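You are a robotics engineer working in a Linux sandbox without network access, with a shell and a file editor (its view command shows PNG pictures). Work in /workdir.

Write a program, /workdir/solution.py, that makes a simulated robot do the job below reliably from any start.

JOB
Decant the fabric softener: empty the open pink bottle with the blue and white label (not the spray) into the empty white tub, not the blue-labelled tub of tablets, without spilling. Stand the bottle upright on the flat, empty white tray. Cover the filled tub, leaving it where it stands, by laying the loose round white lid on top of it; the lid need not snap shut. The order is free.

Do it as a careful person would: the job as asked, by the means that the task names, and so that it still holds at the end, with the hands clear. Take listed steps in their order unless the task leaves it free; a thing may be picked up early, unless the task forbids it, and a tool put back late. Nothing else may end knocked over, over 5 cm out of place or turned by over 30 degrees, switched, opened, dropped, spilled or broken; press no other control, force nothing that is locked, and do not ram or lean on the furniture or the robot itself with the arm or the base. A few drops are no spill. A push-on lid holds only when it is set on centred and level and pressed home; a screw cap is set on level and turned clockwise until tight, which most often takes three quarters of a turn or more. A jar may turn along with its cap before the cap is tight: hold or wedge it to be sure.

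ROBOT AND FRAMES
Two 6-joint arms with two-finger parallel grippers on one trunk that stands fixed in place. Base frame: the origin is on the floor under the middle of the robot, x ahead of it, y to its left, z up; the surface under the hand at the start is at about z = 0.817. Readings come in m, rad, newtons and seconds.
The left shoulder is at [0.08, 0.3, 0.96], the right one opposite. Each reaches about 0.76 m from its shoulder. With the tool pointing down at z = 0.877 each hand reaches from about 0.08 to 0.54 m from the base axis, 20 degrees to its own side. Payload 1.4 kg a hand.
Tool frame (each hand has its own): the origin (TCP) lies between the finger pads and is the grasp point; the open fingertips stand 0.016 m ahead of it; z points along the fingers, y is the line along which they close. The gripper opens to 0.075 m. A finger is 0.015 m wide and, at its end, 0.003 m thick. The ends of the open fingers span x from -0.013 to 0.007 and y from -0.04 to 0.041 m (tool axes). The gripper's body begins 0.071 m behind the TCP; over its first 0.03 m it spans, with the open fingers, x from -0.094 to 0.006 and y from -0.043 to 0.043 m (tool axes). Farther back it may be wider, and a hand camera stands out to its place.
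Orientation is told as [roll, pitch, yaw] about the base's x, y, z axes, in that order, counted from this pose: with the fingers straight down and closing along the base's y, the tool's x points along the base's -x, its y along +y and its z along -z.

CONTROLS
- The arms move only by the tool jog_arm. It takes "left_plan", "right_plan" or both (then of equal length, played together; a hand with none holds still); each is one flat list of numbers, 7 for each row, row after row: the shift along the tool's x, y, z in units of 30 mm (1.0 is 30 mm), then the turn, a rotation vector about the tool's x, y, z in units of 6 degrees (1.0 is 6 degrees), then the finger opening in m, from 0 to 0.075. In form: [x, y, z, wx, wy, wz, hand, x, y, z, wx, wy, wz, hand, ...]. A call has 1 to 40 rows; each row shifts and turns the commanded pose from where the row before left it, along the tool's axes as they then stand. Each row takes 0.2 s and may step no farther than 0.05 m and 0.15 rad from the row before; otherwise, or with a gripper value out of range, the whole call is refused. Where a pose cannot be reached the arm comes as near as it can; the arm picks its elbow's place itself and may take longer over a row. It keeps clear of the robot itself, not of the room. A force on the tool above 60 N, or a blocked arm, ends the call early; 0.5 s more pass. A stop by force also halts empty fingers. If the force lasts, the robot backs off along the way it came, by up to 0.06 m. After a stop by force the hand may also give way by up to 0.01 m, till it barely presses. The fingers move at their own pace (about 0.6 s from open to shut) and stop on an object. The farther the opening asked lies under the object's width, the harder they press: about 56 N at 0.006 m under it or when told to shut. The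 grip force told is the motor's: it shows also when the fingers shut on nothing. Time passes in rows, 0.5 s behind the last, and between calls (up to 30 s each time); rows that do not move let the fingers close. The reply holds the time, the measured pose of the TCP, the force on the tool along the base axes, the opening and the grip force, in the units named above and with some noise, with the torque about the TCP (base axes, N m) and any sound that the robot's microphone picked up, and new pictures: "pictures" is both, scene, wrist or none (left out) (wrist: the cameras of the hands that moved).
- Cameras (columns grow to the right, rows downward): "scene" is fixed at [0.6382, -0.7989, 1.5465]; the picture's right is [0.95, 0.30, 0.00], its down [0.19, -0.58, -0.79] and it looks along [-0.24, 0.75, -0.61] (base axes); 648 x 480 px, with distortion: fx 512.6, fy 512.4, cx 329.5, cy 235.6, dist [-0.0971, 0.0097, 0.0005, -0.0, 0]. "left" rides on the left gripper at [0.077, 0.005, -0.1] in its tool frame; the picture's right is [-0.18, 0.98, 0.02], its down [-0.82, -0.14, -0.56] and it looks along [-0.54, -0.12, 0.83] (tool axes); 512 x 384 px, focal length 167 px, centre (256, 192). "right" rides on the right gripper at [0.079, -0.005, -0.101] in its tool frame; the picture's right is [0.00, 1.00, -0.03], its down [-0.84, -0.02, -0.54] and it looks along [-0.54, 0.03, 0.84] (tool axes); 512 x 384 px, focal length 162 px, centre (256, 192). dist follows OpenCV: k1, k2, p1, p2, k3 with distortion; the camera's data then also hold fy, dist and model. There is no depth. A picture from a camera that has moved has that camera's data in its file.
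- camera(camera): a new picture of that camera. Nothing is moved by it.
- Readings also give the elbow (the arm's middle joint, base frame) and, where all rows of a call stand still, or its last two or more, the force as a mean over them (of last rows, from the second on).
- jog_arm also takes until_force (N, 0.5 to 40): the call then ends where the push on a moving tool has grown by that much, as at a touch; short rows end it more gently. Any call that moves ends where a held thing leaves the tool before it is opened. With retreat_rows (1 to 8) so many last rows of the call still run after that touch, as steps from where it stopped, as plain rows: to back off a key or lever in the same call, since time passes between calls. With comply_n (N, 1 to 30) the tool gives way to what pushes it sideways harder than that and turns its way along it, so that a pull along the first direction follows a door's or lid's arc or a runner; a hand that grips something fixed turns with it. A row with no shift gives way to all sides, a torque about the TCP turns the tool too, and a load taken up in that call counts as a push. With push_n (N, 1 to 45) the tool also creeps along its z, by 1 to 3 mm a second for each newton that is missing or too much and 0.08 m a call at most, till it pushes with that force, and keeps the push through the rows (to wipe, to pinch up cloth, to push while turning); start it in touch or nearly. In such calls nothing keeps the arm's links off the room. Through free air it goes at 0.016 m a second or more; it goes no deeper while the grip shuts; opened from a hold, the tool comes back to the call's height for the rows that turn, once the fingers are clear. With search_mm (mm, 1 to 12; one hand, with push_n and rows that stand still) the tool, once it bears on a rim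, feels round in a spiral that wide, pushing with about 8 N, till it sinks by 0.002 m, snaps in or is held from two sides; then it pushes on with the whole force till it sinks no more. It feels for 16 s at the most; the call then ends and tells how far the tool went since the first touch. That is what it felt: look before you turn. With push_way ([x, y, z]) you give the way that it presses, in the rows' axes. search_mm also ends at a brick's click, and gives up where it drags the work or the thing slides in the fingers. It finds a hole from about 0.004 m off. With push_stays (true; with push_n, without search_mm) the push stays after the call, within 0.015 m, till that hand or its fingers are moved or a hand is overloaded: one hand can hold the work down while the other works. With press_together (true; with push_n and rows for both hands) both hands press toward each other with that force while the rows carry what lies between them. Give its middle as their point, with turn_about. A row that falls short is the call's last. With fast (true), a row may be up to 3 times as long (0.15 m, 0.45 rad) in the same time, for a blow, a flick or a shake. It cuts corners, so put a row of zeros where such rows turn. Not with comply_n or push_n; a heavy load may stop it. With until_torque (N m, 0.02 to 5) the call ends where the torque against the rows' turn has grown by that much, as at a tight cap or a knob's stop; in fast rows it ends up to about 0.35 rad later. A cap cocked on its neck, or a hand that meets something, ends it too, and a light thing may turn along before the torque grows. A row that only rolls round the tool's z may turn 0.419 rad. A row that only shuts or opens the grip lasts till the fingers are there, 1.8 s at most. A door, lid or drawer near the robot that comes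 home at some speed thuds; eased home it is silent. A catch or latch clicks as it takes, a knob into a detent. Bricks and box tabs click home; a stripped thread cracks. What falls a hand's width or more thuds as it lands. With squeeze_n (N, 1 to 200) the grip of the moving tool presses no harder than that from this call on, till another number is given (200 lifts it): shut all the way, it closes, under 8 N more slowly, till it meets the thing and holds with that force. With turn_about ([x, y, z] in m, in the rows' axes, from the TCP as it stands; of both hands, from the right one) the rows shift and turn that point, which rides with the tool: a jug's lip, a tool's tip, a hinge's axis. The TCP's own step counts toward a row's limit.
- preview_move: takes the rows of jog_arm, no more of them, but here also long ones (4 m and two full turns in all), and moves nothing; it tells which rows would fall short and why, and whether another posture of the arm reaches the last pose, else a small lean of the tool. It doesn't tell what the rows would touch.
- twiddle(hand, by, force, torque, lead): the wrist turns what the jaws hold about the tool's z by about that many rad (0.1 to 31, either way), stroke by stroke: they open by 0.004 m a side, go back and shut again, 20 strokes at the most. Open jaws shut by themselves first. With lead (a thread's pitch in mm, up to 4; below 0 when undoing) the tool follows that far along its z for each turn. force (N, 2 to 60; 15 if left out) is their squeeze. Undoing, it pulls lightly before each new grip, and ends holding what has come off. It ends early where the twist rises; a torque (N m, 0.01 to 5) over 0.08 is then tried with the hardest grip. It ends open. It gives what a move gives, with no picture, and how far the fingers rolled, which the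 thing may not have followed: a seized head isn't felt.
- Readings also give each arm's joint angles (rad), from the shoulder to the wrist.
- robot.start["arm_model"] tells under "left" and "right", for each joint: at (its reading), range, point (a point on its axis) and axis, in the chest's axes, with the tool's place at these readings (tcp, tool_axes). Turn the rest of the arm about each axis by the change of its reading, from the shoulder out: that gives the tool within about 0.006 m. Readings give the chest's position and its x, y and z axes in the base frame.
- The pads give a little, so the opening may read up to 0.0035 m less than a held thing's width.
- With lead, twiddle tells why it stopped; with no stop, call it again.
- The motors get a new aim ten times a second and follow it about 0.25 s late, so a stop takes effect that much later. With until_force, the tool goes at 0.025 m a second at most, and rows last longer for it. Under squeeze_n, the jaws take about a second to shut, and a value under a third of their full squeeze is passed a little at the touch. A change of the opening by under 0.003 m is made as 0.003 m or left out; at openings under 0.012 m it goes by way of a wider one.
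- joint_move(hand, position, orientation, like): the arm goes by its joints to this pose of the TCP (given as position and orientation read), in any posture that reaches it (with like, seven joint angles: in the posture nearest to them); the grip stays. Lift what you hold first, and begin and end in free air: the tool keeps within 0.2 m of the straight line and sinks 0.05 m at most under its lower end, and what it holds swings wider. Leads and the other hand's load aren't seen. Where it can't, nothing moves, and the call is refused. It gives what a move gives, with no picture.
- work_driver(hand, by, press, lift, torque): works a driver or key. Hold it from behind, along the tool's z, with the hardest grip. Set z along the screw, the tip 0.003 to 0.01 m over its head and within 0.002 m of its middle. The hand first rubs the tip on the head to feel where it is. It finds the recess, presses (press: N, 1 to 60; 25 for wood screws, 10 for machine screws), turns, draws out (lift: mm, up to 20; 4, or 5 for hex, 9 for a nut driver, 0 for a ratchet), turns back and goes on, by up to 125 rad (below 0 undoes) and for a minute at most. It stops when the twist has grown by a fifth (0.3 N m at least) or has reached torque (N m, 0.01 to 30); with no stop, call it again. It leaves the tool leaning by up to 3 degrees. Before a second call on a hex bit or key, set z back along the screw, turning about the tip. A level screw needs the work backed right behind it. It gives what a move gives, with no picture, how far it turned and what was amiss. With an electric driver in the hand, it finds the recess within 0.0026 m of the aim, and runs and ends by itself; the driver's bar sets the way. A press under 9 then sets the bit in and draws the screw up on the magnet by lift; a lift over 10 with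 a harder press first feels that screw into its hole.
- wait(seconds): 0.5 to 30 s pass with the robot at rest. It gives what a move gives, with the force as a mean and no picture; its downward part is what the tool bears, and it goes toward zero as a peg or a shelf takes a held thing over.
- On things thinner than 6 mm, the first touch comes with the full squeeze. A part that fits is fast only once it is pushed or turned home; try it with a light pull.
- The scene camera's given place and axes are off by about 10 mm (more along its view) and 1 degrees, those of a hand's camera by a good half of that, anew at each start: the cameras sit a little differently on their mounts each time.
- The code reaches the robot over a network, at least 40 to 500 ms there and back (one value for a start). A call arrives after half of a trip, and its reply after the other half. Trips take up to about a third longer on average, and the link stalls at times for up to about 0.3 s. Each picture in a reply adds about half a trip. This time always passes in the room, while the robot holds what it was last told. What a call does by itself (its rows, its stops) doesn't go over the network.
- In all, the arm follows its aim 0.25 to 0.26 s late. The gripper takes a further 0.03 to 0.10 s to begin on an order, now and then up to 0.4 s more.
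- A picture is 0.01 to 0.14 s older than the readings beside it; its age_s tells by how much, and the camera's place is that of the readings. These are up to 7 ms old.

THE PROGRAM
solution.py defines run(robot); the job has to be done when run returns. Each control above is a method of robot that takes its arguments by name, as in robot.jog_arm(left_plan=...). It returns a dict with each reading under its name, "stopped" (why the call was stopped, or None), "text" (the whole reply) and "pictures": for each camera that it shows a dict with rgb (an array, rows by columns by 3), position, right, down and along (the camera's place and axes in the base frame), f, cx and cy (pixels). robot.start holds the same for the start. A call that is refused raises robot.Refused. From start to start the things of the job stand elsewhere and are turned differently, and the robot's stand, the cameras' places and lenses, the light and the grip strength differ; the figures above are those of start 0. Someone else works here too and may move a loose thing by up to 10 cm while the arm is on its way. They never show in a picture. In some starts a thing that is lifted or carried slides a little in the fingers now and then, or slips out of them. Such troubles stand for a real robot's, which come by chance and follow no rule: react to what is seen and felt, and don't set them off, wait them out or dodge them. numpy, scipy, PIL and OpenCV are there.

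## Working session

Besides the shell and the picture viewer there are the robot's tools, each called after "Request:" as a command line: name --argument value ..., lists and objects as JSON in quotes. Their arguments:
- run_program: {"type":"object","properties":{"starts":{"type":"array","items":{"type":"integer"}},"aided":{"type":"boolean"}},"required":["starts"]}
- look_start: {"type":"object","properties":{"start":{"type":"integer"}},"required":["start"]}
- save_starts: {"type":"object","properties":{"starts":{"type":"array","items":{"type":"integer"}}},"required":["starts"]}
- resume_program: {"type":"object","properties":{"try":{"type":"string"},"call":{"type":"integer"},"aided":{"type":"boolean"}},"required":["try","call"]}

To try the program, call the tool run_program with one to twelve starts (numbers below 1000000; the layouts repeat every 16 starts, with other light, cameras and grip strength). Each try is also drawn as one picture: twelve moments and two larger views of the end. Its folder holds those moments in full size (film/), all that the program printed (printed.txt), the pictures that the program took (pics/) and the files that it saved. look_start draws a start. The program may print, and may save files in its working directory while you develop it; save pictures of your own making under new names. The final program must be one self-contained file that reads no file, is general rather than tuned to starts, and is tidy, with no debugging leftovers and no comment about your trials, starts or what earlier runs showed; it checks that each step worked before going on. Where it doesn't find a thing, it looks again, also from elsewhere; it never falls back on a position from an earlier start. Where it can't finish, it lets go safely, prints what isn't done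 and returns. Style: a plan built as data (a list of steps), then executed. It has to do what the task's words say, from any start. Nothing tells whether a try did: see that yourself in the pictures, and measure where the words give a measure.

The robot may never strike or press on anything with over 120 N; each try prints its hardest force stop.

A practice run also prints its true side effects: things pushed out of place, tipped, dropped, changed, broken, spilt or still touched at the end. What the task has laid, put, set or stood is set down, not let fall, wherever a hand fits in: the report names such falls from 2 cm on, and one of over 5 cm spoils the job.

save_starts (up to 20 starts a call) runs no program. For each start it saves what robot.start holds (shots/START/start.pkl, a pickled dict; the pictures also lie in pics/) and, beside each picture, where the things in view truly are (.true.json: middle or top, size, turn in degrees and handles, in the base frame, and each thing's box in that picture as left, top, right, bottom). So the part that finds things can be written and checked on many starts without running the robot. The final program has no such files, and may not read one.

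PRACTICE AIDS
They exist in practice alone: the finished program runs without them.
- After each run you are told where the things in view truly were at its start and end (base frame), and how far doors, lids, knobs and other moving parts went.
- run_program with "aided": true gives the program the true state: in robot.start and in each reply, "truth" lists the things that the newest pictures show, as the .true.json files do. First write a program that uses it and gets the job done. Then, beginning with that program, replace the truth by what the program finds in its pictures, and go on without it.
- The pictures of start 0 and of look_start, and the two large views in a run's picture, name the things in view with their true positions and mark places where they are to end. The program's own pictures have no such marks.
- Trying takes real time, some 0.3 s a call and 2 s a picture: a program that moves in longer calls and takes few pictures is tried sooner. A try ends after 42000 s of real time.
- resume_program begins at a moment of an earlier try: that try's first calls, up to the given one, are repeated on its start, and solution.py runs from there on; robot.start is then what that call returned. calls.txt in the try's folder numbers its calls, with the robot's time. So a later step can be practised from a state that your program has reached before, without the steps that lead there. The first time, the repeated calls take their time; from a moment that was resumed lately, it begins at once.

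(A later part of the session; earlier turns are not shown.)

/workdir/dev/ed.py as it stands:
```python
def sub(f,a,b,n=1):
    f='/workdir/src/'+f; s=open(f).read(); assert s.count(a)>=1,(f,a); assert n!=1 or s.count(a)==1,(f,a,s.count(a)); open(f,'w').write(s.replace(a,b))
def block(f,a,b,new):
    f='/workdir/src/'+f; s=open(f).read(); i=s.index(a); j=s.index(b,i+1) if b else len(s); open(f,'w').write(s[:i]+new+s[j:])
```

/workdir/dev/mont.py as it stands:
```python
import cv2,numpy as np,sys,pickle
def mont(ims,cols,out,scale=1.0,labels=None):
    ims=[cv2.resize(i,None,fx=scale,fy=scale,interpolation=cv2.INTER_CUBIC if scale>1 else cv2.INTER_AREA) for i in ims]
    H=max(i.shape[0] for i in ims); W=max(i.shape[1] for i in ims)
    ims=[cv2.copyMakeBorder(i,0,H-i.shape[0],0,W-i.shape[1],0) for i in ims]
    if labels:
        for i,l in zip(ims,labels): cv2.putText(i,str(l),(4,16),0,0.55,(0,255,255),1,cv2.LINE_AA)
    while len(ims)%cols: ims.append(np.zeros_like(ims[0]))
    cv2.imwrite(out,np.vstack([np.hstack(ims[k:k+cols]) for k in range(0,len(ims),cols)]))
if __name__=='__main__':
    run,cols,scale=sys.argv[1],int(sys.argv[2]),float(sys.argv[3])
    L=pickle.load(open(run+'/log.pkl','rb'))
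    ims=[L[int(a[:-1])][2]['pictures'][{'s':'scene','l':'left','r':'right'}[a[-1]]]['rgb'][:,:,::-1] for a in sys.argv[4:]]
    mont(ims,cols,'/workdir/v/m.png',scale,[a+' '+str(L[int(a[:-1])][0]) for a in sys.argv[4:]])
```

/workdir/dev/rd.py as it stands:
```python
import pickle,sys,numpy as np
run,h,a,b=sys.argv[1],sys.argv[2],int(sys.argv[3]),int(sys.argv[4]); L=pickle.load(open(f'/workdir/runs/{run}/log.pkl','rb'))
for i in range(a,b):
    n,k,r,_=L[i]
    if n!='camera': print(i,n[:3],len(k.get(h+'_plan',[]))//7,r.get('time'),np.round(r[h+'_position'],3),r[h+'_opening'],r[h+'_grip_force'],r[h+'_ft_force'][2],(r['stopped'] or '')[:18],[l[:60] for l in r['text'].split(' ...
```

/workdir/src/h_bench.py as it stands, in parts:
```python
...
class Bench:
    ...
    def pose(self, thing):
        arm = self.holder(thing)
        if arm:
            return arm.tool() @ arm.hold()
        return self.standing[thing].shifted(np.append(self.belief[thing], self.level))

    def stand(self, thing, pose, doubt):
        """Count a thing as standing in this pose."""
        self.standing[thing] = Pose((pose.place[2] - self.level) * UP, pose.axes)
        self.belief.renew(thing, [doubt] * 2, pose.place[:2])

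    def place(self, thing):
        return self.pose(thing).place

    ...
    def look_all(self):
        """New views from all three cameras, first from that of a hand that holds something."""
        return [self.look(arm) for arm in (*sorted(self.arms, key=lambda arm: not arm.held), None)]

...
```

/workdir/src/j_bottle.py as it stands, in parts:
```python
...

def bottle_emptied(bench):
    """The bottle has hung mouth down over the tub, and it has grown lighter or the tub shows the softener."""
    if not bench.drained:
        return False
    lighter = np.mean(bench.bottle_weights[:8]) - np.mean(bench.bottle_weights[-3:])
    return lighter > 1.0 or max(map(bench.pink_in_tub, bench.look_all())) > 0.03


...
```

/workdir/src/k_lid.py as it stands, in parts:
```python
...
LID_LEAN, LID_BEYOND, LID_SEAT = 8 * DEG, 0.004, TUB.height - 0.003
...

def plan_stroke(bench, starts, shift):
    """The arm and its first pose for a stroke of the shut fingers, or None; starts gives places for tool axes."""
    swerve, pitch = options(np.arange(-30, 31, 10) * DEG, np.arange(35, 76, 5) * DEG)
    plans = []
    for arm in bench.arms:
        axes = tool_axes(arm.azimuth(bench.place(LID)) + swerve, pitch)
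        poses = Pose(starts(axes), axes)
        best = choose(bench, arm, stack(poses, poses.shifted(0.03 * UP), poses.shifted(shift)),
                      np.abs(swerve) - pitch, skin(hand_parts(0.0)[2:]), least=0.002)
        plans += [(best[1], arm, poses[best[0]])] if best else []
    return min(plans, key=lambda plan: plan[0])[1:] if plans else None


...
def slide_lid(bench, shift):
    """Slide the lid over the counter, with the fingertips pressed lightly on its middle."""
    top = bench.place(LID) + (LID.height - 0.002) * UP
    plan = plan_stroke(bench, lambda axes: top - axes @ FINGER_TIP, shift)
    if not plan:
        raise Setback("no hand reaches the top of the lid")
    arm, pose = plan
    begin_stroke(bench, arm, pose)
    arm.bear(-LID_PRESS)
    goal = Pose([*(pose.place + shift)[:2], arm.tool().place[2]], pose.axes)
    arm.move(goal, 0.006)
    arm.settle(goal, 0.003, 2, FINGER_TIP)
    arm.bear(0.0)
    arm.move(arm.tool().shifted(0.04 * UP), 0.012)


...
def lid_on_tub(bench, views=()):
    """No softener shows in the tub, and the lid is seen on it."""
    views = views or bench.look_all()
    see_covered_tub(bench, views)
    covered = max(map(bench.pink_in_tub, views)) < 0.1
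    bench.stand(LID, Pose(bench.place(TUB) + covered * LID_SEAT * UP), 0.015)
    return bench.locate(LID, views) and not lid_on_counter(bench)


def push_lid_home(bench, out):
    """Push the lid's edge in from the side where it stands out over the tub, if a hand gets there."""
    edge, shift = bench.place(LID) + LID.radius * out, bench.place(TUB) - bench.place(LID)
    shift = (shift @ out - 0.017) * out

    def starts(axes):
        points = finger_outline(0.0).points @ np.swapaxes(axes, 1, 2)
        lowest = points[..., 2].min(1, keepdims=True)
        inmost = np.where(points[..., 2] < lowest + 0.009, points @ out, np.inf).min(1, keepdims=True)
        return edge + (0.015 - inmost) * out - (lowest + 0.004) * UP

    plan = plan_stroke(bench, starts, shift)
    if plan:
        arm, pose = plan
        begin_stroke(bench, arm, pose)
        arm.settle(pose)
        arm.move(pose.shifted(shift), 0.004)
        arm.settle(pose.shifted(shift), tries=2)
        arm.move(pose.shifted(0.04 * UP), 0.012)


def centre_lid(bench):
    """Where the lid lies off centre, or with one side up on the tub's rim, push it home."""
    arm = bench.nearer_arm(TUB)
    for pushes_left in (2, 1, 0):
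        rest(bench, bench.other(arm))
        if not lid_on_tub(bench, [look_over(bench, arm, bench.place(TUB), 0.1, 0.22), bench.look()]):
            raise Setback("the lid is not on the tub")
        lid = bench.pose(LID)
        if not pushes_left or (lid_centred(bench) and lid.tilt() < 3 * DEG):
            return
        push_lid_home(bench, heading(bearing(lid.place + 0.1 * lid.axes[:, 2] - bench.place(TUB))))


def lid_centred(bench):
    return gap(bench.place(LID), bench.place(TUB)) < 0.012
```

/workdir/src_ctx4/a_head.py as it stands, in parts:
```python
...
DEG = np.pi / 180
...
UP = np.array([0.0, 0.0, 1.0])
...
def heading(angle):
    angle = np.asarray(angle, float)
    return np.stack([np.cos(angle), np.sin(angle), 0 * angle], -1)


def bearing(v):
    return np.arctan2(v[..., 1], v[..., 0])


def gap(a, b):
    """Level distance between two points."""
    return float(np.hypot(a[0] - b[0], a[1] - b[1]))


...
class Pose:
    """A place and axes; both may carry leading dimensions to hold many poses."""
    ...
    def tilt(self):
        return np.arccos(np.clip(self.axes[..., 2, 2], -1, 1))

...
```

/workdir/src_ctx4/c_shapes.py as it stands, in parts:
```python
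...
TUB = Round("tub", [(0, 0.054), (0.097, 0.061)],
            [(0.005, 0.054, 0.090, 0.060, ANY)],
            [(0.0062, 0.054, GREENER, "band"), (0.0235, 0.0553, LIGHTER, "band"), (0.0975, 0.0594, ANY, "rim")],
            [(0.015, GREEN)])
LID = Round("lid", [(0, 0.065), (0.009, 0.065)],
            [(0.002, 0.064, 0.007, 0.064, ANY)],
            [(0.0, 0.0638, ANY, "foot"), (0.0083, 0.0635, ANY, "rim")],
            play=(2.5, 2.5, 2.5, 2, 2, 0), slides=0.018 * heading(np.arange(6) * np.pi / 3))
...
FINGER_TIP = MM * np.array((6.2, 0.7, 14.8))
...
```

Request:
run_program --starts '[140,141,142,143,144,145,146,147]'

```text
start 140: the program ran to its end; ended at 466 s after 301 calls; force stops 0; side effects: none; picture: runs/024_start140/film.png
truly, at the start (base frame, m): pink softener bottle middle [0.614, 0.079, 0.904], turned 101.0 degrees; soap paste tub middle [0.569, -0.06, 0.859], turned 61.0 degrees; enamel soap tray middle [0.625, 0.298, 0.818], turned -83.0 degrees; lid middle [0.472, -0.315, 0.815], turned 173.0 degrees; jaw of peg tray one middle [0.798, 0.197, 0.82], turned to -0.0 degrees (shut 0.0, open 17.0); red clothes peg middle [0.807, 0.193, 0.82], turned -99.0 degrees; scrub brush middle [0.803, -0.177, 0.829], turned -136.0 degrees; jaw of peg tray two middle [0.787, 0.107, 0.82], turned to -0.0 degrees (shut 0.0, open 17.0); wad of soap ends middle [0.761, -0.553, 0.832], turned -97.0 degrees; beige clothes peg middle [0.796, 0.104, 0.82], turned -94.0 degrees
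truly, at the end (base frame, m): pink softener bottle middle [0.626, 0.299, 0.908], turned 123.0 degrees; soap paste tub middle [0.544, -0.06, 0.859], turned 53.0 degrees; enamel soap tray middle [0.625, 0.298, 0.818], turned -83.0 degrees; lid middle [0.617, -0.11, 0.867], turned -136.0 degrees
truly, parts that move: jaw of peg tray one turns from 0 (shut) to 17 (open) degrees: -0 at the start, -0 to -0 on the way, -0 at the end; jaw of peg tray two turns from 0 (shut) to 17 (open) degrees: -0 at the start, -0 to -0 on the way, -0 at the end; jaw of peg tray four turns from 0 (shut) to 17 (open) degrees: -0 at the start, -0 to -0 on the way, -0 at the end; jaw of peg tray three turns from 0 (shut) to 17 (open) degrees: -0 at the start, -0 to -0 on the way, -0 at the end; jaw of peg tray six turns from 0 (shut) to 17 (open) degrees: -0 at the start, -0 to -0 on the way, -0 at the end; jaw of peg tray eight turns from 0 (shut) to 17 (open) degrees: -0 at the start, -0 to -0 on the way, -0 at the end; jaw of peg tray five turns from 0 (shut) to 17 (open) degrees: -0 at the start, -0 to -0 on the way, -0 at the end; jaw of peg tray seven turns from 0 (shut) to 17 (open) degrees: -0 at the start, -0 to -0 on the way, -0 at the end
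Setback: the lid is not on the tub
Setback: the lid is not where it was
Setback: the lid is not where it was
Setback: the lid is not where it was
Setback: the lid is not where it was
Setback: the lid is not where it was
Setback: the lid is not where it was
Not done: get at the lid's edge; take up the lid; lay the lid on the tub; centre the lid; bring the hands clear and see that all still holds

start 141: the program ran to its end; ended at 275 s after 220 calls; force stops 0; side effects: none; picture: runs/024_start141/film.png
truly, at the start (base frame, m): pink softener bottle middle [0.534, 0.109, 0.908], turned 85.0 degrees; soap paste tub middle [0.59, -0.146, 0.863], turned -63.0 degrees; enamel soap tray middle [0.552, 0.286, 0.822], turned -112.0 degrees; lid middle [0.509, -0.332, 0.819], turned -178.0 degrees; scrub brush middle [0.726, -0.178, 0.833], turned -68.0 degrees; jaw of peg tray one middle [0.758, 0.222, 0.823], turned to -0.0 degrees (shut 0.0, open 17.0); red clothes peg middle [0.767, 0.22, 0.823], turned -92.0 degrees; jaw of peg tray three middle [0.787, 0.223, 0.823], turned to -0.0 degrees (shut 0.0, open 17.0); jaw of peg tray two middle [0.76, 0.132, 0.823], turned to -0.0 degrees (shut 0.0, open 17.0); green clothes peg middle [0.797, 0.221, 0.823], turned -89.0 degrees; beige clothes peg middle [0.77, 0.131, 0.823], turned -87.0 degrees; tablet drawer middle [0.646, 0.536, 0.643], slid to 0.0 (shut 0.0, open 0.368); blue soap bar middle [0.753, -0.054, 0.829], turned -57.0 degrees; jaw of peg tray four middle [0.79, 0.133, 0.823], turned to -0.0 degrees (shut 0.0, open 17.0); jaw of peg tray five middle [0.817, 0.224, 0.823], turned to -0.0 degrees (shut 0.0, open 17.0); peg tray middle [0.808, 0.177, 0.832], turned -88.0 degrees
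truly, at the end (base frame, m): pink softener bottle middle [0.554, 0.288, 0.912], turned 110.0 degrees; soap paste tub middle [0.587, -0.146, 0.863], turned -65.0 degrees; enamel soap tray middle [0.552, 0.286, 0.822], turned -112.0 degrees; lid middle [0.587, -0.146, 0.912], turned -161.0 degrees
truly, parts that move: jaw of peg tray one turns from 0 (shut) to 17 (open) degrees: -0 at the start, -0 to -0 on the way, -0 at the end; jaw of peg tray three turns from 0 (shut) to 17 (open) degrees: -0 at the start, -0 to -0 on the way, -0 at the end; jaw of peg tray two turns from 0 (shut) to 17 (open) degrees: -0 at the start, -0 to -0 on the way, -0 at the end; tablet drawer slides from 0 (shut) to 368 (open) mm: 0 at the start, 0 to 0 on the way, 0 at the end; jaw of peg tray four turns from 0 (shut) to 17 (open) degrees: -0 at the start, -0 to -0 on the way, -0 at the end; jaw of peg tray five turns from 0 (shut) to 17 (open) degrees: -0 at the start, -0 to -0 on the way, -0 at the end; jaw of peg tray six turns from 0 (shut) to 17 (open) degrees: -0 at the start, -0 to -0 on the way, -0 at the end; jaw of peg tray seven turns from 0 (shut) to 17 (open) degrees: -0 at the start, -0 to -0 on the way, -0 at the end
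Done.

start 142: the program ran to its end; ended at 280 s after 238 calls; force stops 0; side effects: none; picture: runs/024_start142/film.png
truly, at the start (base frame, m): pink softener bottle middle [0.592, 0.048, 0.923], turned 49.0 degrees; soap paste tub middle [0.549, -0.187, 0.877], turned -5.0 degrees; enamel soap tray middle [0.653, 0.21, 0.837], turned 9.0 degrees; lid middle [0.496, -0.363, 0.834], turned 175.0 degrees; scrub brush middle [0.738, -0.22, 0.848], turned -153.0 degrees; blue soap bar middle [0.736, -0.053, 0.844], turned -123.0 degrees; jaw of peg tray one middle [0.811, 0.157, 0.838], turned to -0.0 degrees (shut 0.0, open 17.0); red clothes peg middle [0.82, 0.154, 0.838], turned -99.0 degrees; tablet drawer middle [0.739, 0.482, 0.658], slid to 0.0 (shut 0.0, open 0.368)
truly, at the end (base frame, m): pink softener bottle middle [0.654, 0.207, 0.927], turned 66.0 degrees; soap paste tub middle [0.546, -0.188, 0.877], turned -5.0 degrees; enamel soap tray middle [0.653, 0.21, 0.837], turned 9.0 degrees; lid middle [0.545, -0.188, 0.926], turned -162.0 degrees
truly, parts that move: jaw of peg tray one turns from 0 (shut) to 17 (open) degrees: -0 at the start, -0 to -0 on the way, -0 at the end; tablet drawer slides from 0 (shut) to 368 (open) mm: 0 at the start, 0 to 0 on the way, 0 at the end; jaw of peg tray two turns from 0 (shut) to 17 (open) degrees: -0 at the start, -0 to -0 on the way, -0 at the end; jaw of peg tray four turns from 0 (shut) to 17 (open) degrees: -0 at the start, -0 to -0 on the way, -0 at the end; jaw of peg tray three turns from 0 (shut) to 17 (open) degrees: -0 at the start, -0 to -0 on the way, -0 at the end; jaw of peg tray six turns from 0 (shut) to 17 (open) degrees: -0 at the start, -0 to -0 on the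 way, -0 at the end; jaw of peg tray eight turns from 0 (shut) to 17 (open) degrees: -0 at the start, -0 to -0 on the way, -0 at the end; jaw of peg tray five turns from 0 (shut) to 17 (open) degrees: -0 at the start, -0 to -0 on the way, -0 at the end
Done.

start 143: the program ran to its end; ended at 250 s after 206 calls; force stops 0; side effects: none; picture: runs/024_start143/film.png
truly, at the start (base frame, m): pink softener bottle middle [0.599, 0.111, 0.919], turned -152.0 degrees; soap paste tub middle [0.528, -0.024, 0.874], turned -166.0 degrees; enamel soap tray middle [0.538, 0.405, 0.833], turned -41.0 degrees; lid middle [0.53, -0.217, 0.83], turned -174.0 degrees; jaw of peg tray one middle [0.737, 0.353, 0.834], turned to -0.0 degrees (shut 0.0, open 17.0); jaw of peg tray two middle [0.746, 0.263, 0.834], turned to -0.0 degrees (shut 0.0, open 17.0); red clothes peg middle [0.746, 0.352, 0.834], turned -87.0 degrees; beige clothes peg middle [0.755, 0.263, 0.834], turned -82.0 degrees; jaw of peg tray three middle [0.769, 0.356, 0.834], turned to -0.0 degrees (shut 0.0, open 17.0); jaw of peg tray four middle [0.778, 0.267, 0.834], turned to -0.0 degrees (shut 0.0, open 17.0); green clothes peg middle [0.778, 0.355, 0.834], turned -84.0 degrees; yellow clothes peg middle [0.787, 0.266, 0.834], turned -86.0 degrees; peg tray middle [0.792, 0.312, 0.843], turned -84.0 degrees; jaw of peg tray five middle [0.798, 0.359, 0.834], turned to -0.0 degrees (shut 0.0, open 17.0); jaw of peg tray six middle [0.808, 0.27, 0.834], turned to -0.0 degrees (shut 0.0, open 17.0); red clothes peg middle [0.807, 0.359, 0.834], turned -81.0 degrees
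truly, at the end (base frame, m): pink softener bottle middle [0.54, 0.404, 0.923], turned -121.0 degrees; soap paste tub middle [0.523, -0.027, 0.874], turned -167.0 degrees; enamel soap tray middle [0.538, 0.405, 0.833], turned -41.0 degrees; lid middle [0.522, -0.027, 0.923], turned -148.0 degrees
truly, parts that move: jaw of peg tray one turns from 0 (shut) to 17 (open) degrees: -0 at the start, -0 to -0 on the way, -0 at the end; jaw of peg tray two turns from 0 (shut) to 17 (open) degrees: -0 at the start, -0 to -0 on the way, -0 at the end; jaw of peg tray three turns from 0 (shut) to 17 (open) degrees: -0 at the start, -0 to -0 on the way, -0 at the end; jaw of peg tray four turns from 0 (shut) to 17 (open) degrees: -0 at the start, -0 to -0 on the way, -0 at the end; jaw of peg tray five turns from 0 (shut) to 17 (open) degrees: -0 at the start, -0 to -0 on the way, -0 at the end; jaw of peg tray six turns from 0 (shut) to 17 (open) degrees: -0 at the start, -0 to -0 on the way, -0 at the end; jaw of peg tray seven turns from 0 (shut) to 17 (open) degrees: -0 at the start, -0 to -0 on the way, -0 at the end; right counter door turns from 0 (shut) to 105 (open) degrees: 0 at the start, 0 to 0 on the way, 0 at the end
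Done.

start 144: the program ran to its end; ended at 243 s after 197 calls; force stops 0; side effects: none; picture: runs/024_start144/film.png
truly, at the start (base frame, m): pink softener bottle middle [0.628, 0.057, 0.911], turned 9.0 degrees; soap paste tub middle [0.509, -0.071, 0.866], turned 144.0 degrees; enamel soap tray middle [0.615, 0.24, 0.825], turned 156.0 degrees; lid middle [0.465, -0.332, 0.822], turned 175.0 degrees; scrub brush middle [0.701, -0.168, 0.836], turned -150.0 degrees; jaw of peg tray one middle [0.774, 0.192, 0.826], turned to -0.0 degrees (shut 0.0, open 17.0); red clothes peg middle [0.783, 0.188, 0.826], turned -98.0 degrees; jaw of peg tray two middle [0.766, 0.101, 0.826], turned to -0.0 degrees (shut 0.0, open 17.0); jaw of peg tray three middle [0.804, 0.189, 0.826], turned to -0.0 degrees (shut 0.0, open 17.0); beige clothes peg middle [0.776, 0.099, 0.826], turned -93.0 degrees; green clothes peg middle [0.813, 0.186, 0.826], turned -95.0 degrees; tablet drawer middle [0.698, 0.516, 0.646], slid to 0.0 (shut 0.0, open 0.368); wad of soap ends middle [0.762, -0.559, 0.839], turned -95.0 degrees
truly, at the end (base frame, m): pink softener bottle middle [0.613, 0.239, 0.915], turned 33.0 degrees; soap paste tub middle [0.509, -0.071, 0.866], turned 144.0 degrees; enamel soap tray middle [0.615, 0.24, 0.825], turned 156.0 degrees; lid middle [0.509, -0.071, 0.914], turned -155.0 degrees
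truly, parts that move: jaw of peg tray one turns from 0 (shut) to 17 (open) degrees: -0 at the start, -0 to -0 on the way, -0 at the end; jaw of peg tray two turns from 0 (shut) to 17 (open) degrees: -0 at the start, -0 to -0 on the way, -0 at the end; jaw of peg tray three turns from 0 (shut) to 17 (open) degrees: -0 at the start, -0 to -0 on the way, -0 at the end; tablet drawer slides from 0 (shut) to 368 (open) mm: 0 at the start, 0 to 0 on the way, 0 at the end; jaw of peg tray four turns from 0 (shut) to 17 (open) degrees: -0 at the start, -0 to -0 on the way, -0 at the end; jaw of peg tray six turns from 0 (shut) to 17 (open) degrees: -0 at the start, -0 to -0 on the way, -0 at the end; jaw of peg tray five turns from 0 (shut) to 17 (open) degrees: -0 at the start, -0 to -0 on the way, -0 at the end; jaw of peg tray seven turns from 0 (shut) to 17 (open) degrees: -0 at the start, -0 to -0 on the way, -0 at the end
Done.

start 145: the program ran to its end; ended at 306 s after 220 calls; force stops 0; side effects: none; picture: runs/024_start145/film.png
truly, at the start (base frame, m): pink softener bottle middle [0.556, 0.148, 0.904], turned 100.0 degrees; soap paste tub middle [0.628, -0.097, 0.859], turned -146.0 degrees; enamel soap tray middle [0.648, 0.295, 0.818], turned 155.0 degrees; lid middle [0.516, -0.284, 0.815], turned 177.0 degrees; jaw of peg tray one middle [0.812, 0.247, 0.819], turned to -0.0 degrees (shut 0.0, open 17.0); red clothes peg middle [0.82, 0.244, 0.819], turned -97.0 degrees; jaw of peg tray two middle [0.806, 0.157, 0.819], turned to -0.0 degrees (shut 0.0, open 17.0); scrub brush middle [0.823, -0.18, 0.829], turned -89.0 degrees; beige clothes peg middle [0.815, 0.154, 0.819], turned -91.0 degrees
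truly, at the end (base frame, m): pink softener bottle middle [0.649, 0.293, 0.908], turned 116.0 degrees; soap paste tub middle [0.627, -0.098, 0.859], turned -147.0 degrees; enamel soap tray middle [0.648, 0.295, 0.818], turned 155.0 degrees; lid middle [0.627, -0.098, 0.908], turned -167.0 degrees
truly, parts that move: jaw of peg tray one turns from 0 (shut) to 17 (open) degrees: -0 at the start, -0 to -0 on the way, -0 at the end; jaw of peg tray two turns from 0 (shut) to 17 (open) degrees: -0 at the start, -0 to -0 on the way, -0 at the end; jaw of peg tray four turns from 0 (shut) to 17 (open) degrees: -0 at the start, -0 to -0 on the way, -0 at the end; jaw of peg tray three turns from 0 (shut) to 17 (open) degrees: -0 at the start, -0 to -0 on the way, -0 at the end; jaw of peg tray six turns from 0 (shut) to 17 (open) degrees: -0 at the start, -0 to -0 on the way, -0 at the end; jaw of peg tray eight turns from 0 (shut) to 17 (open) degrees: -0 at the start, -0 to -0 on the way, -0 at the end; jaw of peg tray five turns from 0 (shut) to 17 (open) degrees: -0 at the start, -0 to -0 on the way, -0 at the end; jaw of peg tray seven turns from 0 (shut) to 17 (open) degrees: -0 at the start, -0 to -0 on the way, -0 at the end
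Done.

start 146: the program ran to its end; ended at 280 s after 211 calls; force stops 0; side effects: none; picture: runs/024_start146/film.png
truly, at the start (base frame, m): pink softener bottle middle [0.675, 0.109, 0.921], turned 180.0 degrees; soap paste tub middle [0.634, -0.05, 0.875], turned -138.0 degrees; enamel soap tray middle [0.556, 0.273, 0.835], turned -169.0 degrees; lid middle [0.48, -0.302, 0.831], turned 176.0 degrees; scrub brush middle [0.728, -0.17, 0.846], turned -58.0 degrees; jaw of peg tray one middle [0.785, 0.224, 0.836], turned to -0.0 degrees (shut 0.0, open 17.0); red clothes peg middle [0.794, 0.221, 0.836], turned -98.0 degrees; jaw of peg tray two middle [0.778, 0.134, 0.836], turned to -0.0 degrees (shut 0.0, open 17.0); beige clothes peg middle [0.787, 0.132, 0.836], turned -93.0 degrees; jaw of peg tray three middle [0.815, 0.222, 0.836], turned to -0.0 degrees (shut 0.0, open 17.0); green clothes peg middle [0.823, 0.219, 0.836], turned -95.0 degrees; wad of soap ends middle [0.778, -0.526, 0.849], turned -94.0 degrees; jaw of peg tray four middle [0.808, 0.132, 0.836], turned to -0.0 degrees (shut 0.0, open 17.0)
truly, at the end (base frame, m): pink softener bottle middle [0.558, 0.271, 0.925], turned -167.0 degrees; soap paste tub middle [0.634, -0.05, 0.875], turned -138.0 degrees; enamel soap tray middle [0.556, 0.273, 0.835], turned -169.0 degrees; lid middle [0.636, -0.051, 0.927], turned -167.0 degrees
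truly, parts that move: jaw of peg tray one turns from 0 (shut) to 17 (open) degrees: -0 at the start, -0 to -0 on the way, -0 at the end; jaw of peg tray two turns from 0 (shut) to 17 (open) degrees: -0 at the start, -0 to -0 on the way, -0 at the end; jaw of peg tray three turns from 0 (shut) to 17 (open) degrees: -0 at the start, -0 to -0 on the way, -0 at the end; jaw of peg tray four turns from 0 (shut) to 17 (open) degrees: -0 at the start, -0 to -0 on the way, -0 at the end; jaw of peg tray six turns from 0 (shut) to 17 (open) degrees: -0 at the start, -0 to -0 on the way, -0 at the end; jaw of peg tray eight turns from 0 (shut) to 17 (open) degrees: -0 at the start, -0 to -0 on the way, -0 at the end; jaw of peg tray five turns from 0 (shut) to 17 (open) degrees: -0 at the start, -0 to -0 on the way, -0 at the end; right counter door turns from 0 (shut) to 105 (open) degrees: 0 at the start, 0 to 0 on the way, 0 at the end
Done.

start 147: the program ran to its end; ended at 238 s after 194 calls; force stops 0; side effects: none; picture: runs/024_start147/film.png
truly, at the start (base frame, m): pink softener bottle middle [0.552, 0.135, 0.915], turned -122.0 degrees; soap paste tub middle [0.544, -0.01, 0.869], turned 29.0 degrees; enamel soap tray middle [0.525, 0.335, 0.829], turned 25.0 degrees; lid middle [0.529, -0.213, 0.825], turned -173.0 degrees; jaw of peg tray one middle [0.727, 0.361, 0.83], turned to -0.0 degrees (shut 0.0, open 17.0); jaw of peg tray two middle [0.739, 0.271, 0.83], turned to -0.0 degrees (shut 0.0, open 17.0); red clothes peg middle [0.737, 0.359, 0.83], turned -85.0 degrees; beige clothes peg middle [0.749, 0.271, 0.83], turned -81.0 degrees; jaw of peg tray three middle [0.757, 0.364, 0.83], turned to -0.0 degrees (shut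 0.0, open 17.0); jaw of peg tray four middle [0.768, 0.275, 0.83], turned to -0.0 degrees (shut 0.0, open 17.0); green clothes peg middle [0.767, 0.363, 0.83], turned -82.0 degrees; yellow clothes peg middle [0.778, 0.274, 0.83], turned -84.0 degrees; peg tray middle [0.783, 0.32, 0.838], turned -83.0 degrees; jaw of peg tray five middle [0.788, 0.367, 0.83], turned to -0.0 degrees (shut 0.0, open 17.0); blue soap bar middle [0.759, 0.129, 0.836], turned -81.0 degrees; jaw of peg tray six middle [0.798, 0.278, 0.83], turned to -0.0 degrees (shut 0.0, open 17.0)
truly, at the end (base frame, m): pink softener bottle middle [0.528, 0.336, 0.919], turned -101.0 degrees; soap paste tub middle [0.544, -0.01, 0.869], turned 29.0 degrees; enamel soap tray middle [0.525, 0.335, 0.829], turned 25.0 degrees; lid middle [0.544, -0.01, 0.918], turned 143.0 degrees
truly, parts that move: jaw of peg tray one turns from 0 (shut) to 17 (open) degrees: -0 at the start, -0 to -0 on the way, -0 at the end; jaw of peg tray two turns from 0 (shut) to 17 (open) degrees: -0 at the start, -0 to -0 on the way, -0 at the end; jaw of peg tray three turns from 0 (shut) to 17 (open) degrees: -0 at the start, -0 to -0 on the way, -0 at the end; jaw of peg tray four turns from 0 (shut) to 17 (open) degrees: -0 at the start, -0 to -0 on the way, -0 at the end; jaw of peg tray five turns from 0 (shut) to 17 (open) degrees: -0 at the start, -0 to -0 on the way, -0 at the end; jaw of peg tray six turns from 0 (shut) to 17 (open) degrees: -0 at the start, -0 to -0 on the way, -0 at the end; jaw of peg tray eight turns from 0 (shut) to 17 (open) degrees: -0 at the start, -0 to -0 on the way, -0 at the end; right counter door turns from 0 (shut) to 105 (open) degrees: 0 at the start, 0 to 0 on the way, 0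 at the end
Done.
```

```bash
cd /workdir && for s in 140 141 142 143 144 145 146 147; do echo -n "$s eased $(grep -c EASED runs/024_start$s/trace.txt) pushed $(grep -c PUSHED runs/024_start$s/trace.txt); "; done; echo; s=140; n=$(grep -n ">> take_lid" runs/024_start$s/trace.txt | head -1 | cut -d: -f1); sed -n "$n,\$p" runs/024_start$s/trace.txt | grep -v "<<\|clear\|locate bottle\|locate tray" | sed 's/ tilt 0.0//' | cut -c1-170 | head -64
```

```text
140 eased 0 pushed 1; 141 eased 0 pushed 0; 142 eased 0 pushed 1; 143 eased 1 pushed 0; 144 eased 0 pushed 0; 145 eased 0 pushed 0; 146 eased 0 pushed 2; 147 eased 0 pushed 0; 
142 197.4 >> take_lid
145 203.8 locate lid True s0.71/1.0 r0.73/0.6 [ 0.473 -0.315  0.815]
146 207.2 settle right 1.3 w -0.3 room 0.17
147 209.0 settle right 1.0 w -0.4 room 0.23
148 211.8 fingers right 0.0107 [ 0.415 -0.308  0.825] az 33 pitch 12 21.1
152 214.2 hold True r0.88/0.5 l0.73/0.8 s0.55/0.9 [ 0.466 -0.318  0.866] tilt 14.9 tcp in thing [-57.  10.   5.] [0.01 1.   0.01] op 0.0086
152 214.2 >> lid_lifted
152 214.2 >> lay_lid
155 220.4 locate tub True l0.81/1.0 s0.74/1.0 [ 0.571 -0.061  0.859]
159 227.4 hold True l0.81/0.8 s0.59/0.9 r0.91/0.5 [ 0.576 -0.058  0.955] tilt 9.0 tcp in thing [-58.   7.   4.] [-0.01  1.    0.02] op 0.0086
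159 227.4 locate tub True r0.75/0.9 l0.81/0.8 s0.79/0.8 [ 0.571 -0.06   0.859]
160 232.7 settle right 1.2 w 0.4 room 0.49
163 232.7 hold True l0.93/0.9 s0.69/1.0 r0.89/0.5X r0.89/0.5 [ 0.578 -0.059  0.928] tilt 7.7 tcp in thing [-60.  10.   4.] [0.   1.   0.02] op 0.0086
163 232.7 locate tub True r0.75/0.7 l0.83/0.7 s0.79/0.5 [ 0.571 -0.06   0.859]
169 243.6 settle right 2.0 w 0.3 room 0.46
171 246.2 settle right 0.8 w -0.9 room 0.43
172 247.8 fingers right 0.0144 [ 0.511 -0.076  0.924] az 57 pitch 5 0.1
175 249.4 locate tub True l0.83/0.5 s0.82/0.5 [ 0.569 -0.062  0.859]
178 252.4 locate tub True l0.83/0.5 s0.82/0.5 [ 0.568 -0.062  0.859]
181 255.4 locate tub True l0.83/0.5 s0.81/0.5 [ 0.568 -0.062  0.859]
184 258.5 locate tub True l0.83/0.5 s0.82/0.5 [ 0.568 -0.062  0.859]
187 261.4 locate tub True l0.83/0.5 s0.81/0.5 [ 0.568 -0.062  0.859]
189 271.0 >> lid_on_tub
192 271.0 locate tub True s0.81/0.5 r0.86/0.5 l0.73/0.5 [ 0.568 -0.061  0.859]
192 271.0 pink left 0.00 lightened 2.1
192 271.0 pink right 0.00 lightened 2.1
192 271.0 pink None 0.00 lightened 2.1
192 271.0 locate lid True s0.63/1.0 r0.73/1.0 l0.62/1.0 [ 0.571 -0.061  0.909] tilt 3.7
192 271.0 >> centre_lid
195 277.2 locate tub True r0.81/0.5 s0.82/0.5 [ 0.569 -0.06   0.859]
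195 277.2 pink right 0.00 lightened 2.1
195 277.2 pink None 0.00 lightened 2.1
195 277.2 locate lid True r0.78/1.0 s0.52/1.0 [ 0.571 -0.06   0.909] tilt 3.1
198 281.5 locate lid True r0.88/0.6 s0.59/0.9 [ 0.571 -0.061  0.91 ] tilt 3.3
199 287.5 fingers right 0.0 [ 0.656 -0.057  0.948] az 45 pitch 34 10.3
200 289.9 settle right 1.1 w -0.3 room 0.48
203 295.2 settle right 3.9 w 0.5 room 0.67
204 297.3 PUSHED
207 300.0 locate tub True r0.74/0.7 s0.75/0.6 [ 0.55 -0.06  0.86]
207 300.0 pink right 0.12 lightened 2.1
207 300.0 pink None 0.07 lightened 2.1
207 300.0 locate lid False  [ 0.55  -0.06   0.816]
207 300.0 SETBACK the lid is not on the tub
207 300.0 >> secure_loads
208 303.0 >> withdraw
208 303.0 >> survey
213 308.7 locate tub True l0.82/1.0 r0.76/1.0 s0.70/1.0 [ 0.549 -0.06   0.859]
213 308.7 locate lid False  [ 0.55  -0.06   0.815]
218 319.2 locate lid True r0.49/0.7 l0.50/0.5 s0.45/0.5 [ 0.549 -0.062  0.816]
218 319.2 >> draw_lid_out
222 326.1 locate lid False  [ 0.549 -0.062  0.816]
222 326.1 SETBACK the lid is not where it was
222 326.1 >> secure_loads
223 328.8 >> withdraw
223 328.8 >> survey
228 334.9 locate tub True r0.76/1.0 l0.81/1.0 s0.70/1.0 [ 0.548 -0.06   0.86 ]
228 334.9 locate lid False  [ 0.549 -0.062  0.816]
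233 345.3 locate lid True r0.48/0.7 l0.55/0.5 s0.52/0.5 [ 0.548 -0.063  0.816]
233 345.3 >> draw_lid_out
237 352.4 locate lid False  [ 0.548 -0.063  0.816]
237 352.4 SETBACK the lid is not where it was
237 352.4 >> secure_loads
238 355.1 >> withdraw
238 355.1 >> survey
```

```bash
cd /workdir && python3 dev/rd.py 024_start140 right 196 206; python3 dev/mont.py runs/024_start140 3 0.9 194r 197r 198s 206r 207s 212l 2>&1 | tail -1 || true
```

```text
196 jog 9 281.5 [ 0.656 -0.06   0.945] 0.075 0.0 1.8  
199 jog 3 287.5 [ 0.655 -0.06   0.945] 0.0 10.3 -1.5  
200 jog 8 289.9 [ 0.654 -0.061  0.912] 0.0 10.7 1.8  
201 jog 9 292.6 [ 0.635 -0.063  0.904] 0.0 11.1 0.0  
202 jog 3 293.9 [ 0.635 -0.061  0.908] 0.0 10.7 -1.0  
203 jog 2 295.2 [ 0.636 -0.06   0.914] 0.0 10.6 -0.7  
204 jog 7 297.3 [ 0.655 -0.062  0.954] 0.0 11.0 -1.1  
205 jog 9 300.0 [ 0.475 -0.108  1.023] 0.075 0.1 -0.4  
KeyError: 'left'
```

```bash
cd /workdir && python3 dev/mont.py runs/024_start140 3 0.9 194r 197r 198s 206r 207s
```

```text
(no output)
```

View /workdir/v/m.png

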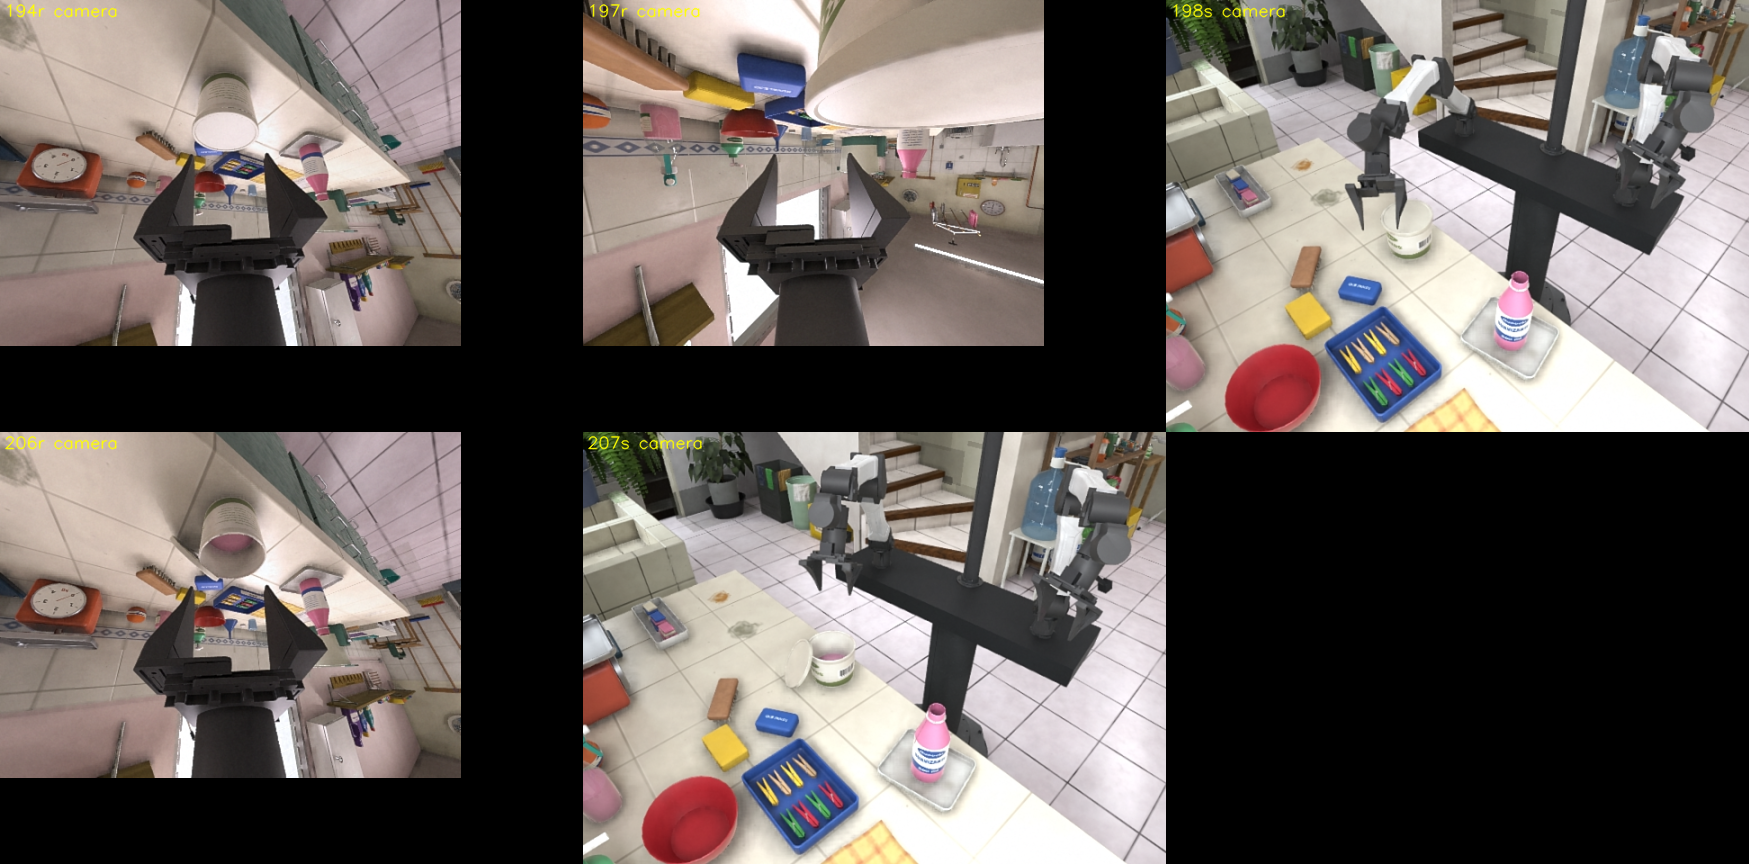

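```bash
cd /workdir && grep -h " pink " runs/01[4-7]*/trace.txt runs/02[234]*/trace.txt | awk '{print $4,$5}' | sort | uniq -c | tr '\n' ';'; python3 - <<'E'
import sys; sys.path.insert(0,'dev')
from ed import *
sub('k_lid.py','def plan_stroke(bench, starts, shift):','def plan_stroke(bench, starts, shift, least_pitch):')
sub('k_lid.py','np.arange(35, 76, 5) * DEG)\n    plans','np.arange(least_pitch, 76 * DEG, 5 * DEG))\n    plans')
sub('k_lid.py','top - axes @ FINGER_TIP, shift)','top - axes @ FINGER_TIP, shift, 35 * DEG)')
sub('k_lid.py','plan_stroke(bench, starts, shift)\n','plan_stroke(bench, starts, shift, 42 * DEG)\n')
sub('k_lid.py','shift @ out - 0.017','shift @ out - 0.013')
sub('k_lid.py','''    covered = max(map(bench.pink_in_tub, views)) < 0.1
    bench.stand(LID, Pose(bench.place(TUB) + covered * LID_SEAT * UP), 0.015)
''','''    height = 0.0 if softener_shows(bench, views) else LID_SEAT
    bench.stand(LID, Pose(bench.place(TUB) + height * UP), 0.015)
''')
sub('j_bottle.py','def bottle_emptied(bench):','''def softener_shows(bench, views):
    return max(map(bench.pink_in_tub, views)) > 0.03


def bottle_emptied(bench):''')
sub('j_bottle.py','max(map(bench.pink_in_tub, bench.look_all())) > 0.03','softener_shows(bench, bench.look_all())')
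sub('k_lid.py','Where the lid lies off centre, or with one side up on the tub\'s rim, push it home.','Look at the lid from close by and, if it lies off centre, push it home.')
sub('k_lid.py','''        lid = bench.pose(LID)
        if not pushes_left or (lid_centred(bench) and lid.tilt() < 3 * DEG):
            return
        push_lid_home(bench, heading(bearing(lid.place + 0.1 * lid.axes[:, 2] - bench.place(TUB))))
''','''        if lid_centred(bench) or not pushes_left:
            return
        push_lid_home(bench)
''')
sub('k_lid.py','def push_lid_home(bench, out):','def push_lid_home(bench):')
sub('k_lid.py','''    edge, shift = bench.place(LID) + LID.radius * out, bench.place(TUB) - bench.place(LID)
    shift = (shift @ out - 0.013) * out
''','''    lid, tub = bench.place(LID), bench.place(TUB)
    out = heading(bearing(lid - tub))
    edge, shift = lid + LID.radius * out, -(gap(lid, tub) + 0.013) * out
''')
E
dev/build.sh spy.py; for s in 141 142 143 144 145 146 147; do echo $s; n=$(grep -n ">> lay_lid" runs/024_start$s/trace.txt | head -1 | cut -d: -f1); sed -n "$n,\$p" runs/024_start$s/trace.txt | grep "hold \|fingers right 0.01\|locate lid" | sed -n '2,5p' | cut -c1-150; done
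```

```text
     77 None 0.00;      3 None 0.01;      1 None 0.02;      1 None 0.03;      1 None 0.06;      1 None 0.07;      1 None 0.11;      1 None 0.16;      1 None 0.18;      1 None 0.19;      1 None 0.22;      1 None 0.33;      1 None 0.38;      1 None 0.40;      1 None 0.47;      1 None 0.57;      1 None 0.62;     47 left 0.00;      1 left 0.01;      1 left 0.02;     63 right 0.00;      4 right 0.01;      1 right 0.02;      5 right 0.03;      1 right 0.07;      1 right 0.12;141
184 232.2 hold True l0.80/0.9 s0.58/0.9 r0.94/0.4 [ 0.597 -0.144  0.933] tilt 8.4 tcp in thing [-63.  -0.   5.] [-0.01  1.    0.03] op 0.0087
188 240.2 fingers right 0.0146 [ 0.532 -0.162  0.93 ] az 54 pitch 5 0.1
208 259.4 locate lid True s0.59/1.0 r0.67/1.0 l0.59/1.0 [ 0.59  -0.145  0.914] tilt 0.6
211 264.4 locate lid True r0.80/1.0 s0.58/1.0 [ 0.589 -0.145  0.914] tilt 0.6
142
181 211.6 hold True l0.81/0.9 s0.65/0.9 r0.92/0.6X r0.92/0.6 l0.81/0.9X [ 0.544 -0.193  0.947] tilt 7.8 tcp in thing [-46.   8.   5.] [-0.    1.    0.
190 224.2 fingers right 0.0145 [ 0.503 -0.197  0.943] az 52 pitch 6 0.0
213 245.6 locate lid True s0.65/1.0 r0.77/0.9 l0.53/1.0 [ 0.554 -0.183  0.927] tilt 5.1
216 249.7 locate lid True r0.85/1.0 s0.57/1.0 [ 0.555 -0.182  0.927] tilt 5.0
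143
165 201.3 hold True l0.85/0.9 s0.69/0.4 r0.90/0.7 [ 0.536 -0.019  0.943] tilt 8.0 tcp in thing [-54.  -5.   5.] [-0.02  1.    0.04] op 0.0081
169 208.4 fingers right 0.0148 [ 0.485 -0.05   0.94 ] az 71 pitch 3 0.0
194 232.8 locate lid True s0.71/1.0 r0.76/1.0 l0.58/1.0 [ 0.528 -0.025  0.923] tilt 1.8
197 238.4 locate lid True r0.80/1.0 s0.61/1.0 [ 0.528 -0.026  0.922] tilt 1.4
144
162 200.9 hold True l0.82/0.8 s0.72/0.9 r0.92/0.6 [ 0.517 -0.071  0.935] tilt 8.0 tcp in thing [-57.   5.   5.] [-0.01  1.    0.01] op 0.0086
165 207.6 fingers right 0.0147 [ 0.459 -0.093  0.931] az 62 pitch 5 0.0
185 227.0 locate lid True s0.73/1.0 r0.69/1.0 l0.58/1.0 [ 0.512 -0.071  0.914] tilt 1.2
188 232.2 locate lid True r0.78/1.0 s0.70/1.0 [ 0.512 -0.07   0.913] tilt 3.0
145
183 253.3 hold True l0.86/0.8 s0.63/0.8 r0.88/0.5 [ 0.635 -0.094  0.929] tilt 7.7 tcp in thing [-56.   3.   5.] [-0.01  1.    0.03] op 0.0083
188 263.1 fingers right 0.0152 [ 0.576 -0.11   0.925] az 54 pitch 4 0.0
208 286.2 locate lid True s0.56/1.0 r0.59/0.7 l0.58/0.8 [ 0.63  -0.096  0.908] tilt 3.9
211 293.0 locate lid True r0.77/1.0 s0.64/0.8 [ 0.634 -0.094  0.908] tilt 0.9
146
170 225.0 hold True l0.91/0.8 s0.51/0.9 r0.89/0.5 [ 0.641 -0.05   0.945] tilt 7.5 tcp in thing [-56.   5.   5.] [-0.02  1.    0.02] op 0.008
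173 232.8 fingers right 0.015 [ 0.583 -0.064  0.941] az 54 pitch 4 0.0
193 255.3 locate lid True s0.55/1.0 r0.60/1.0 l0.59/0.6 [ 0.637 -0.052  0.924] tilt 2.2
196 261.3 locate lid True r0.79/1.0 s0.55/1.0 [ 0.639 -0.051  0.924] tilt 3.4
147
159 193.0 hold True l0.77/0.6 s0.76/0.9 r0.95/0.4 [ 0.551 -0.012  0.94 ] tilt 7.1 tcp in thing [-59.  -9.   5.] [-0.01  1.    0.08] op 0.0086
162 199.3 fingers right 0.0148 [0.5   0.03  0.937] az -2 pitch 1 0.1
182 220.6 locate lid True s0.72/1.0 r0.69/1.0 l0.58/1.0 [ 0.548 -0.008  0.919] tilt 1.8
185 226.1 locate lid True r0.79/1.0 s0.68/1.0 [ 0.548 -0.009  0.919] tilt 1.6
```

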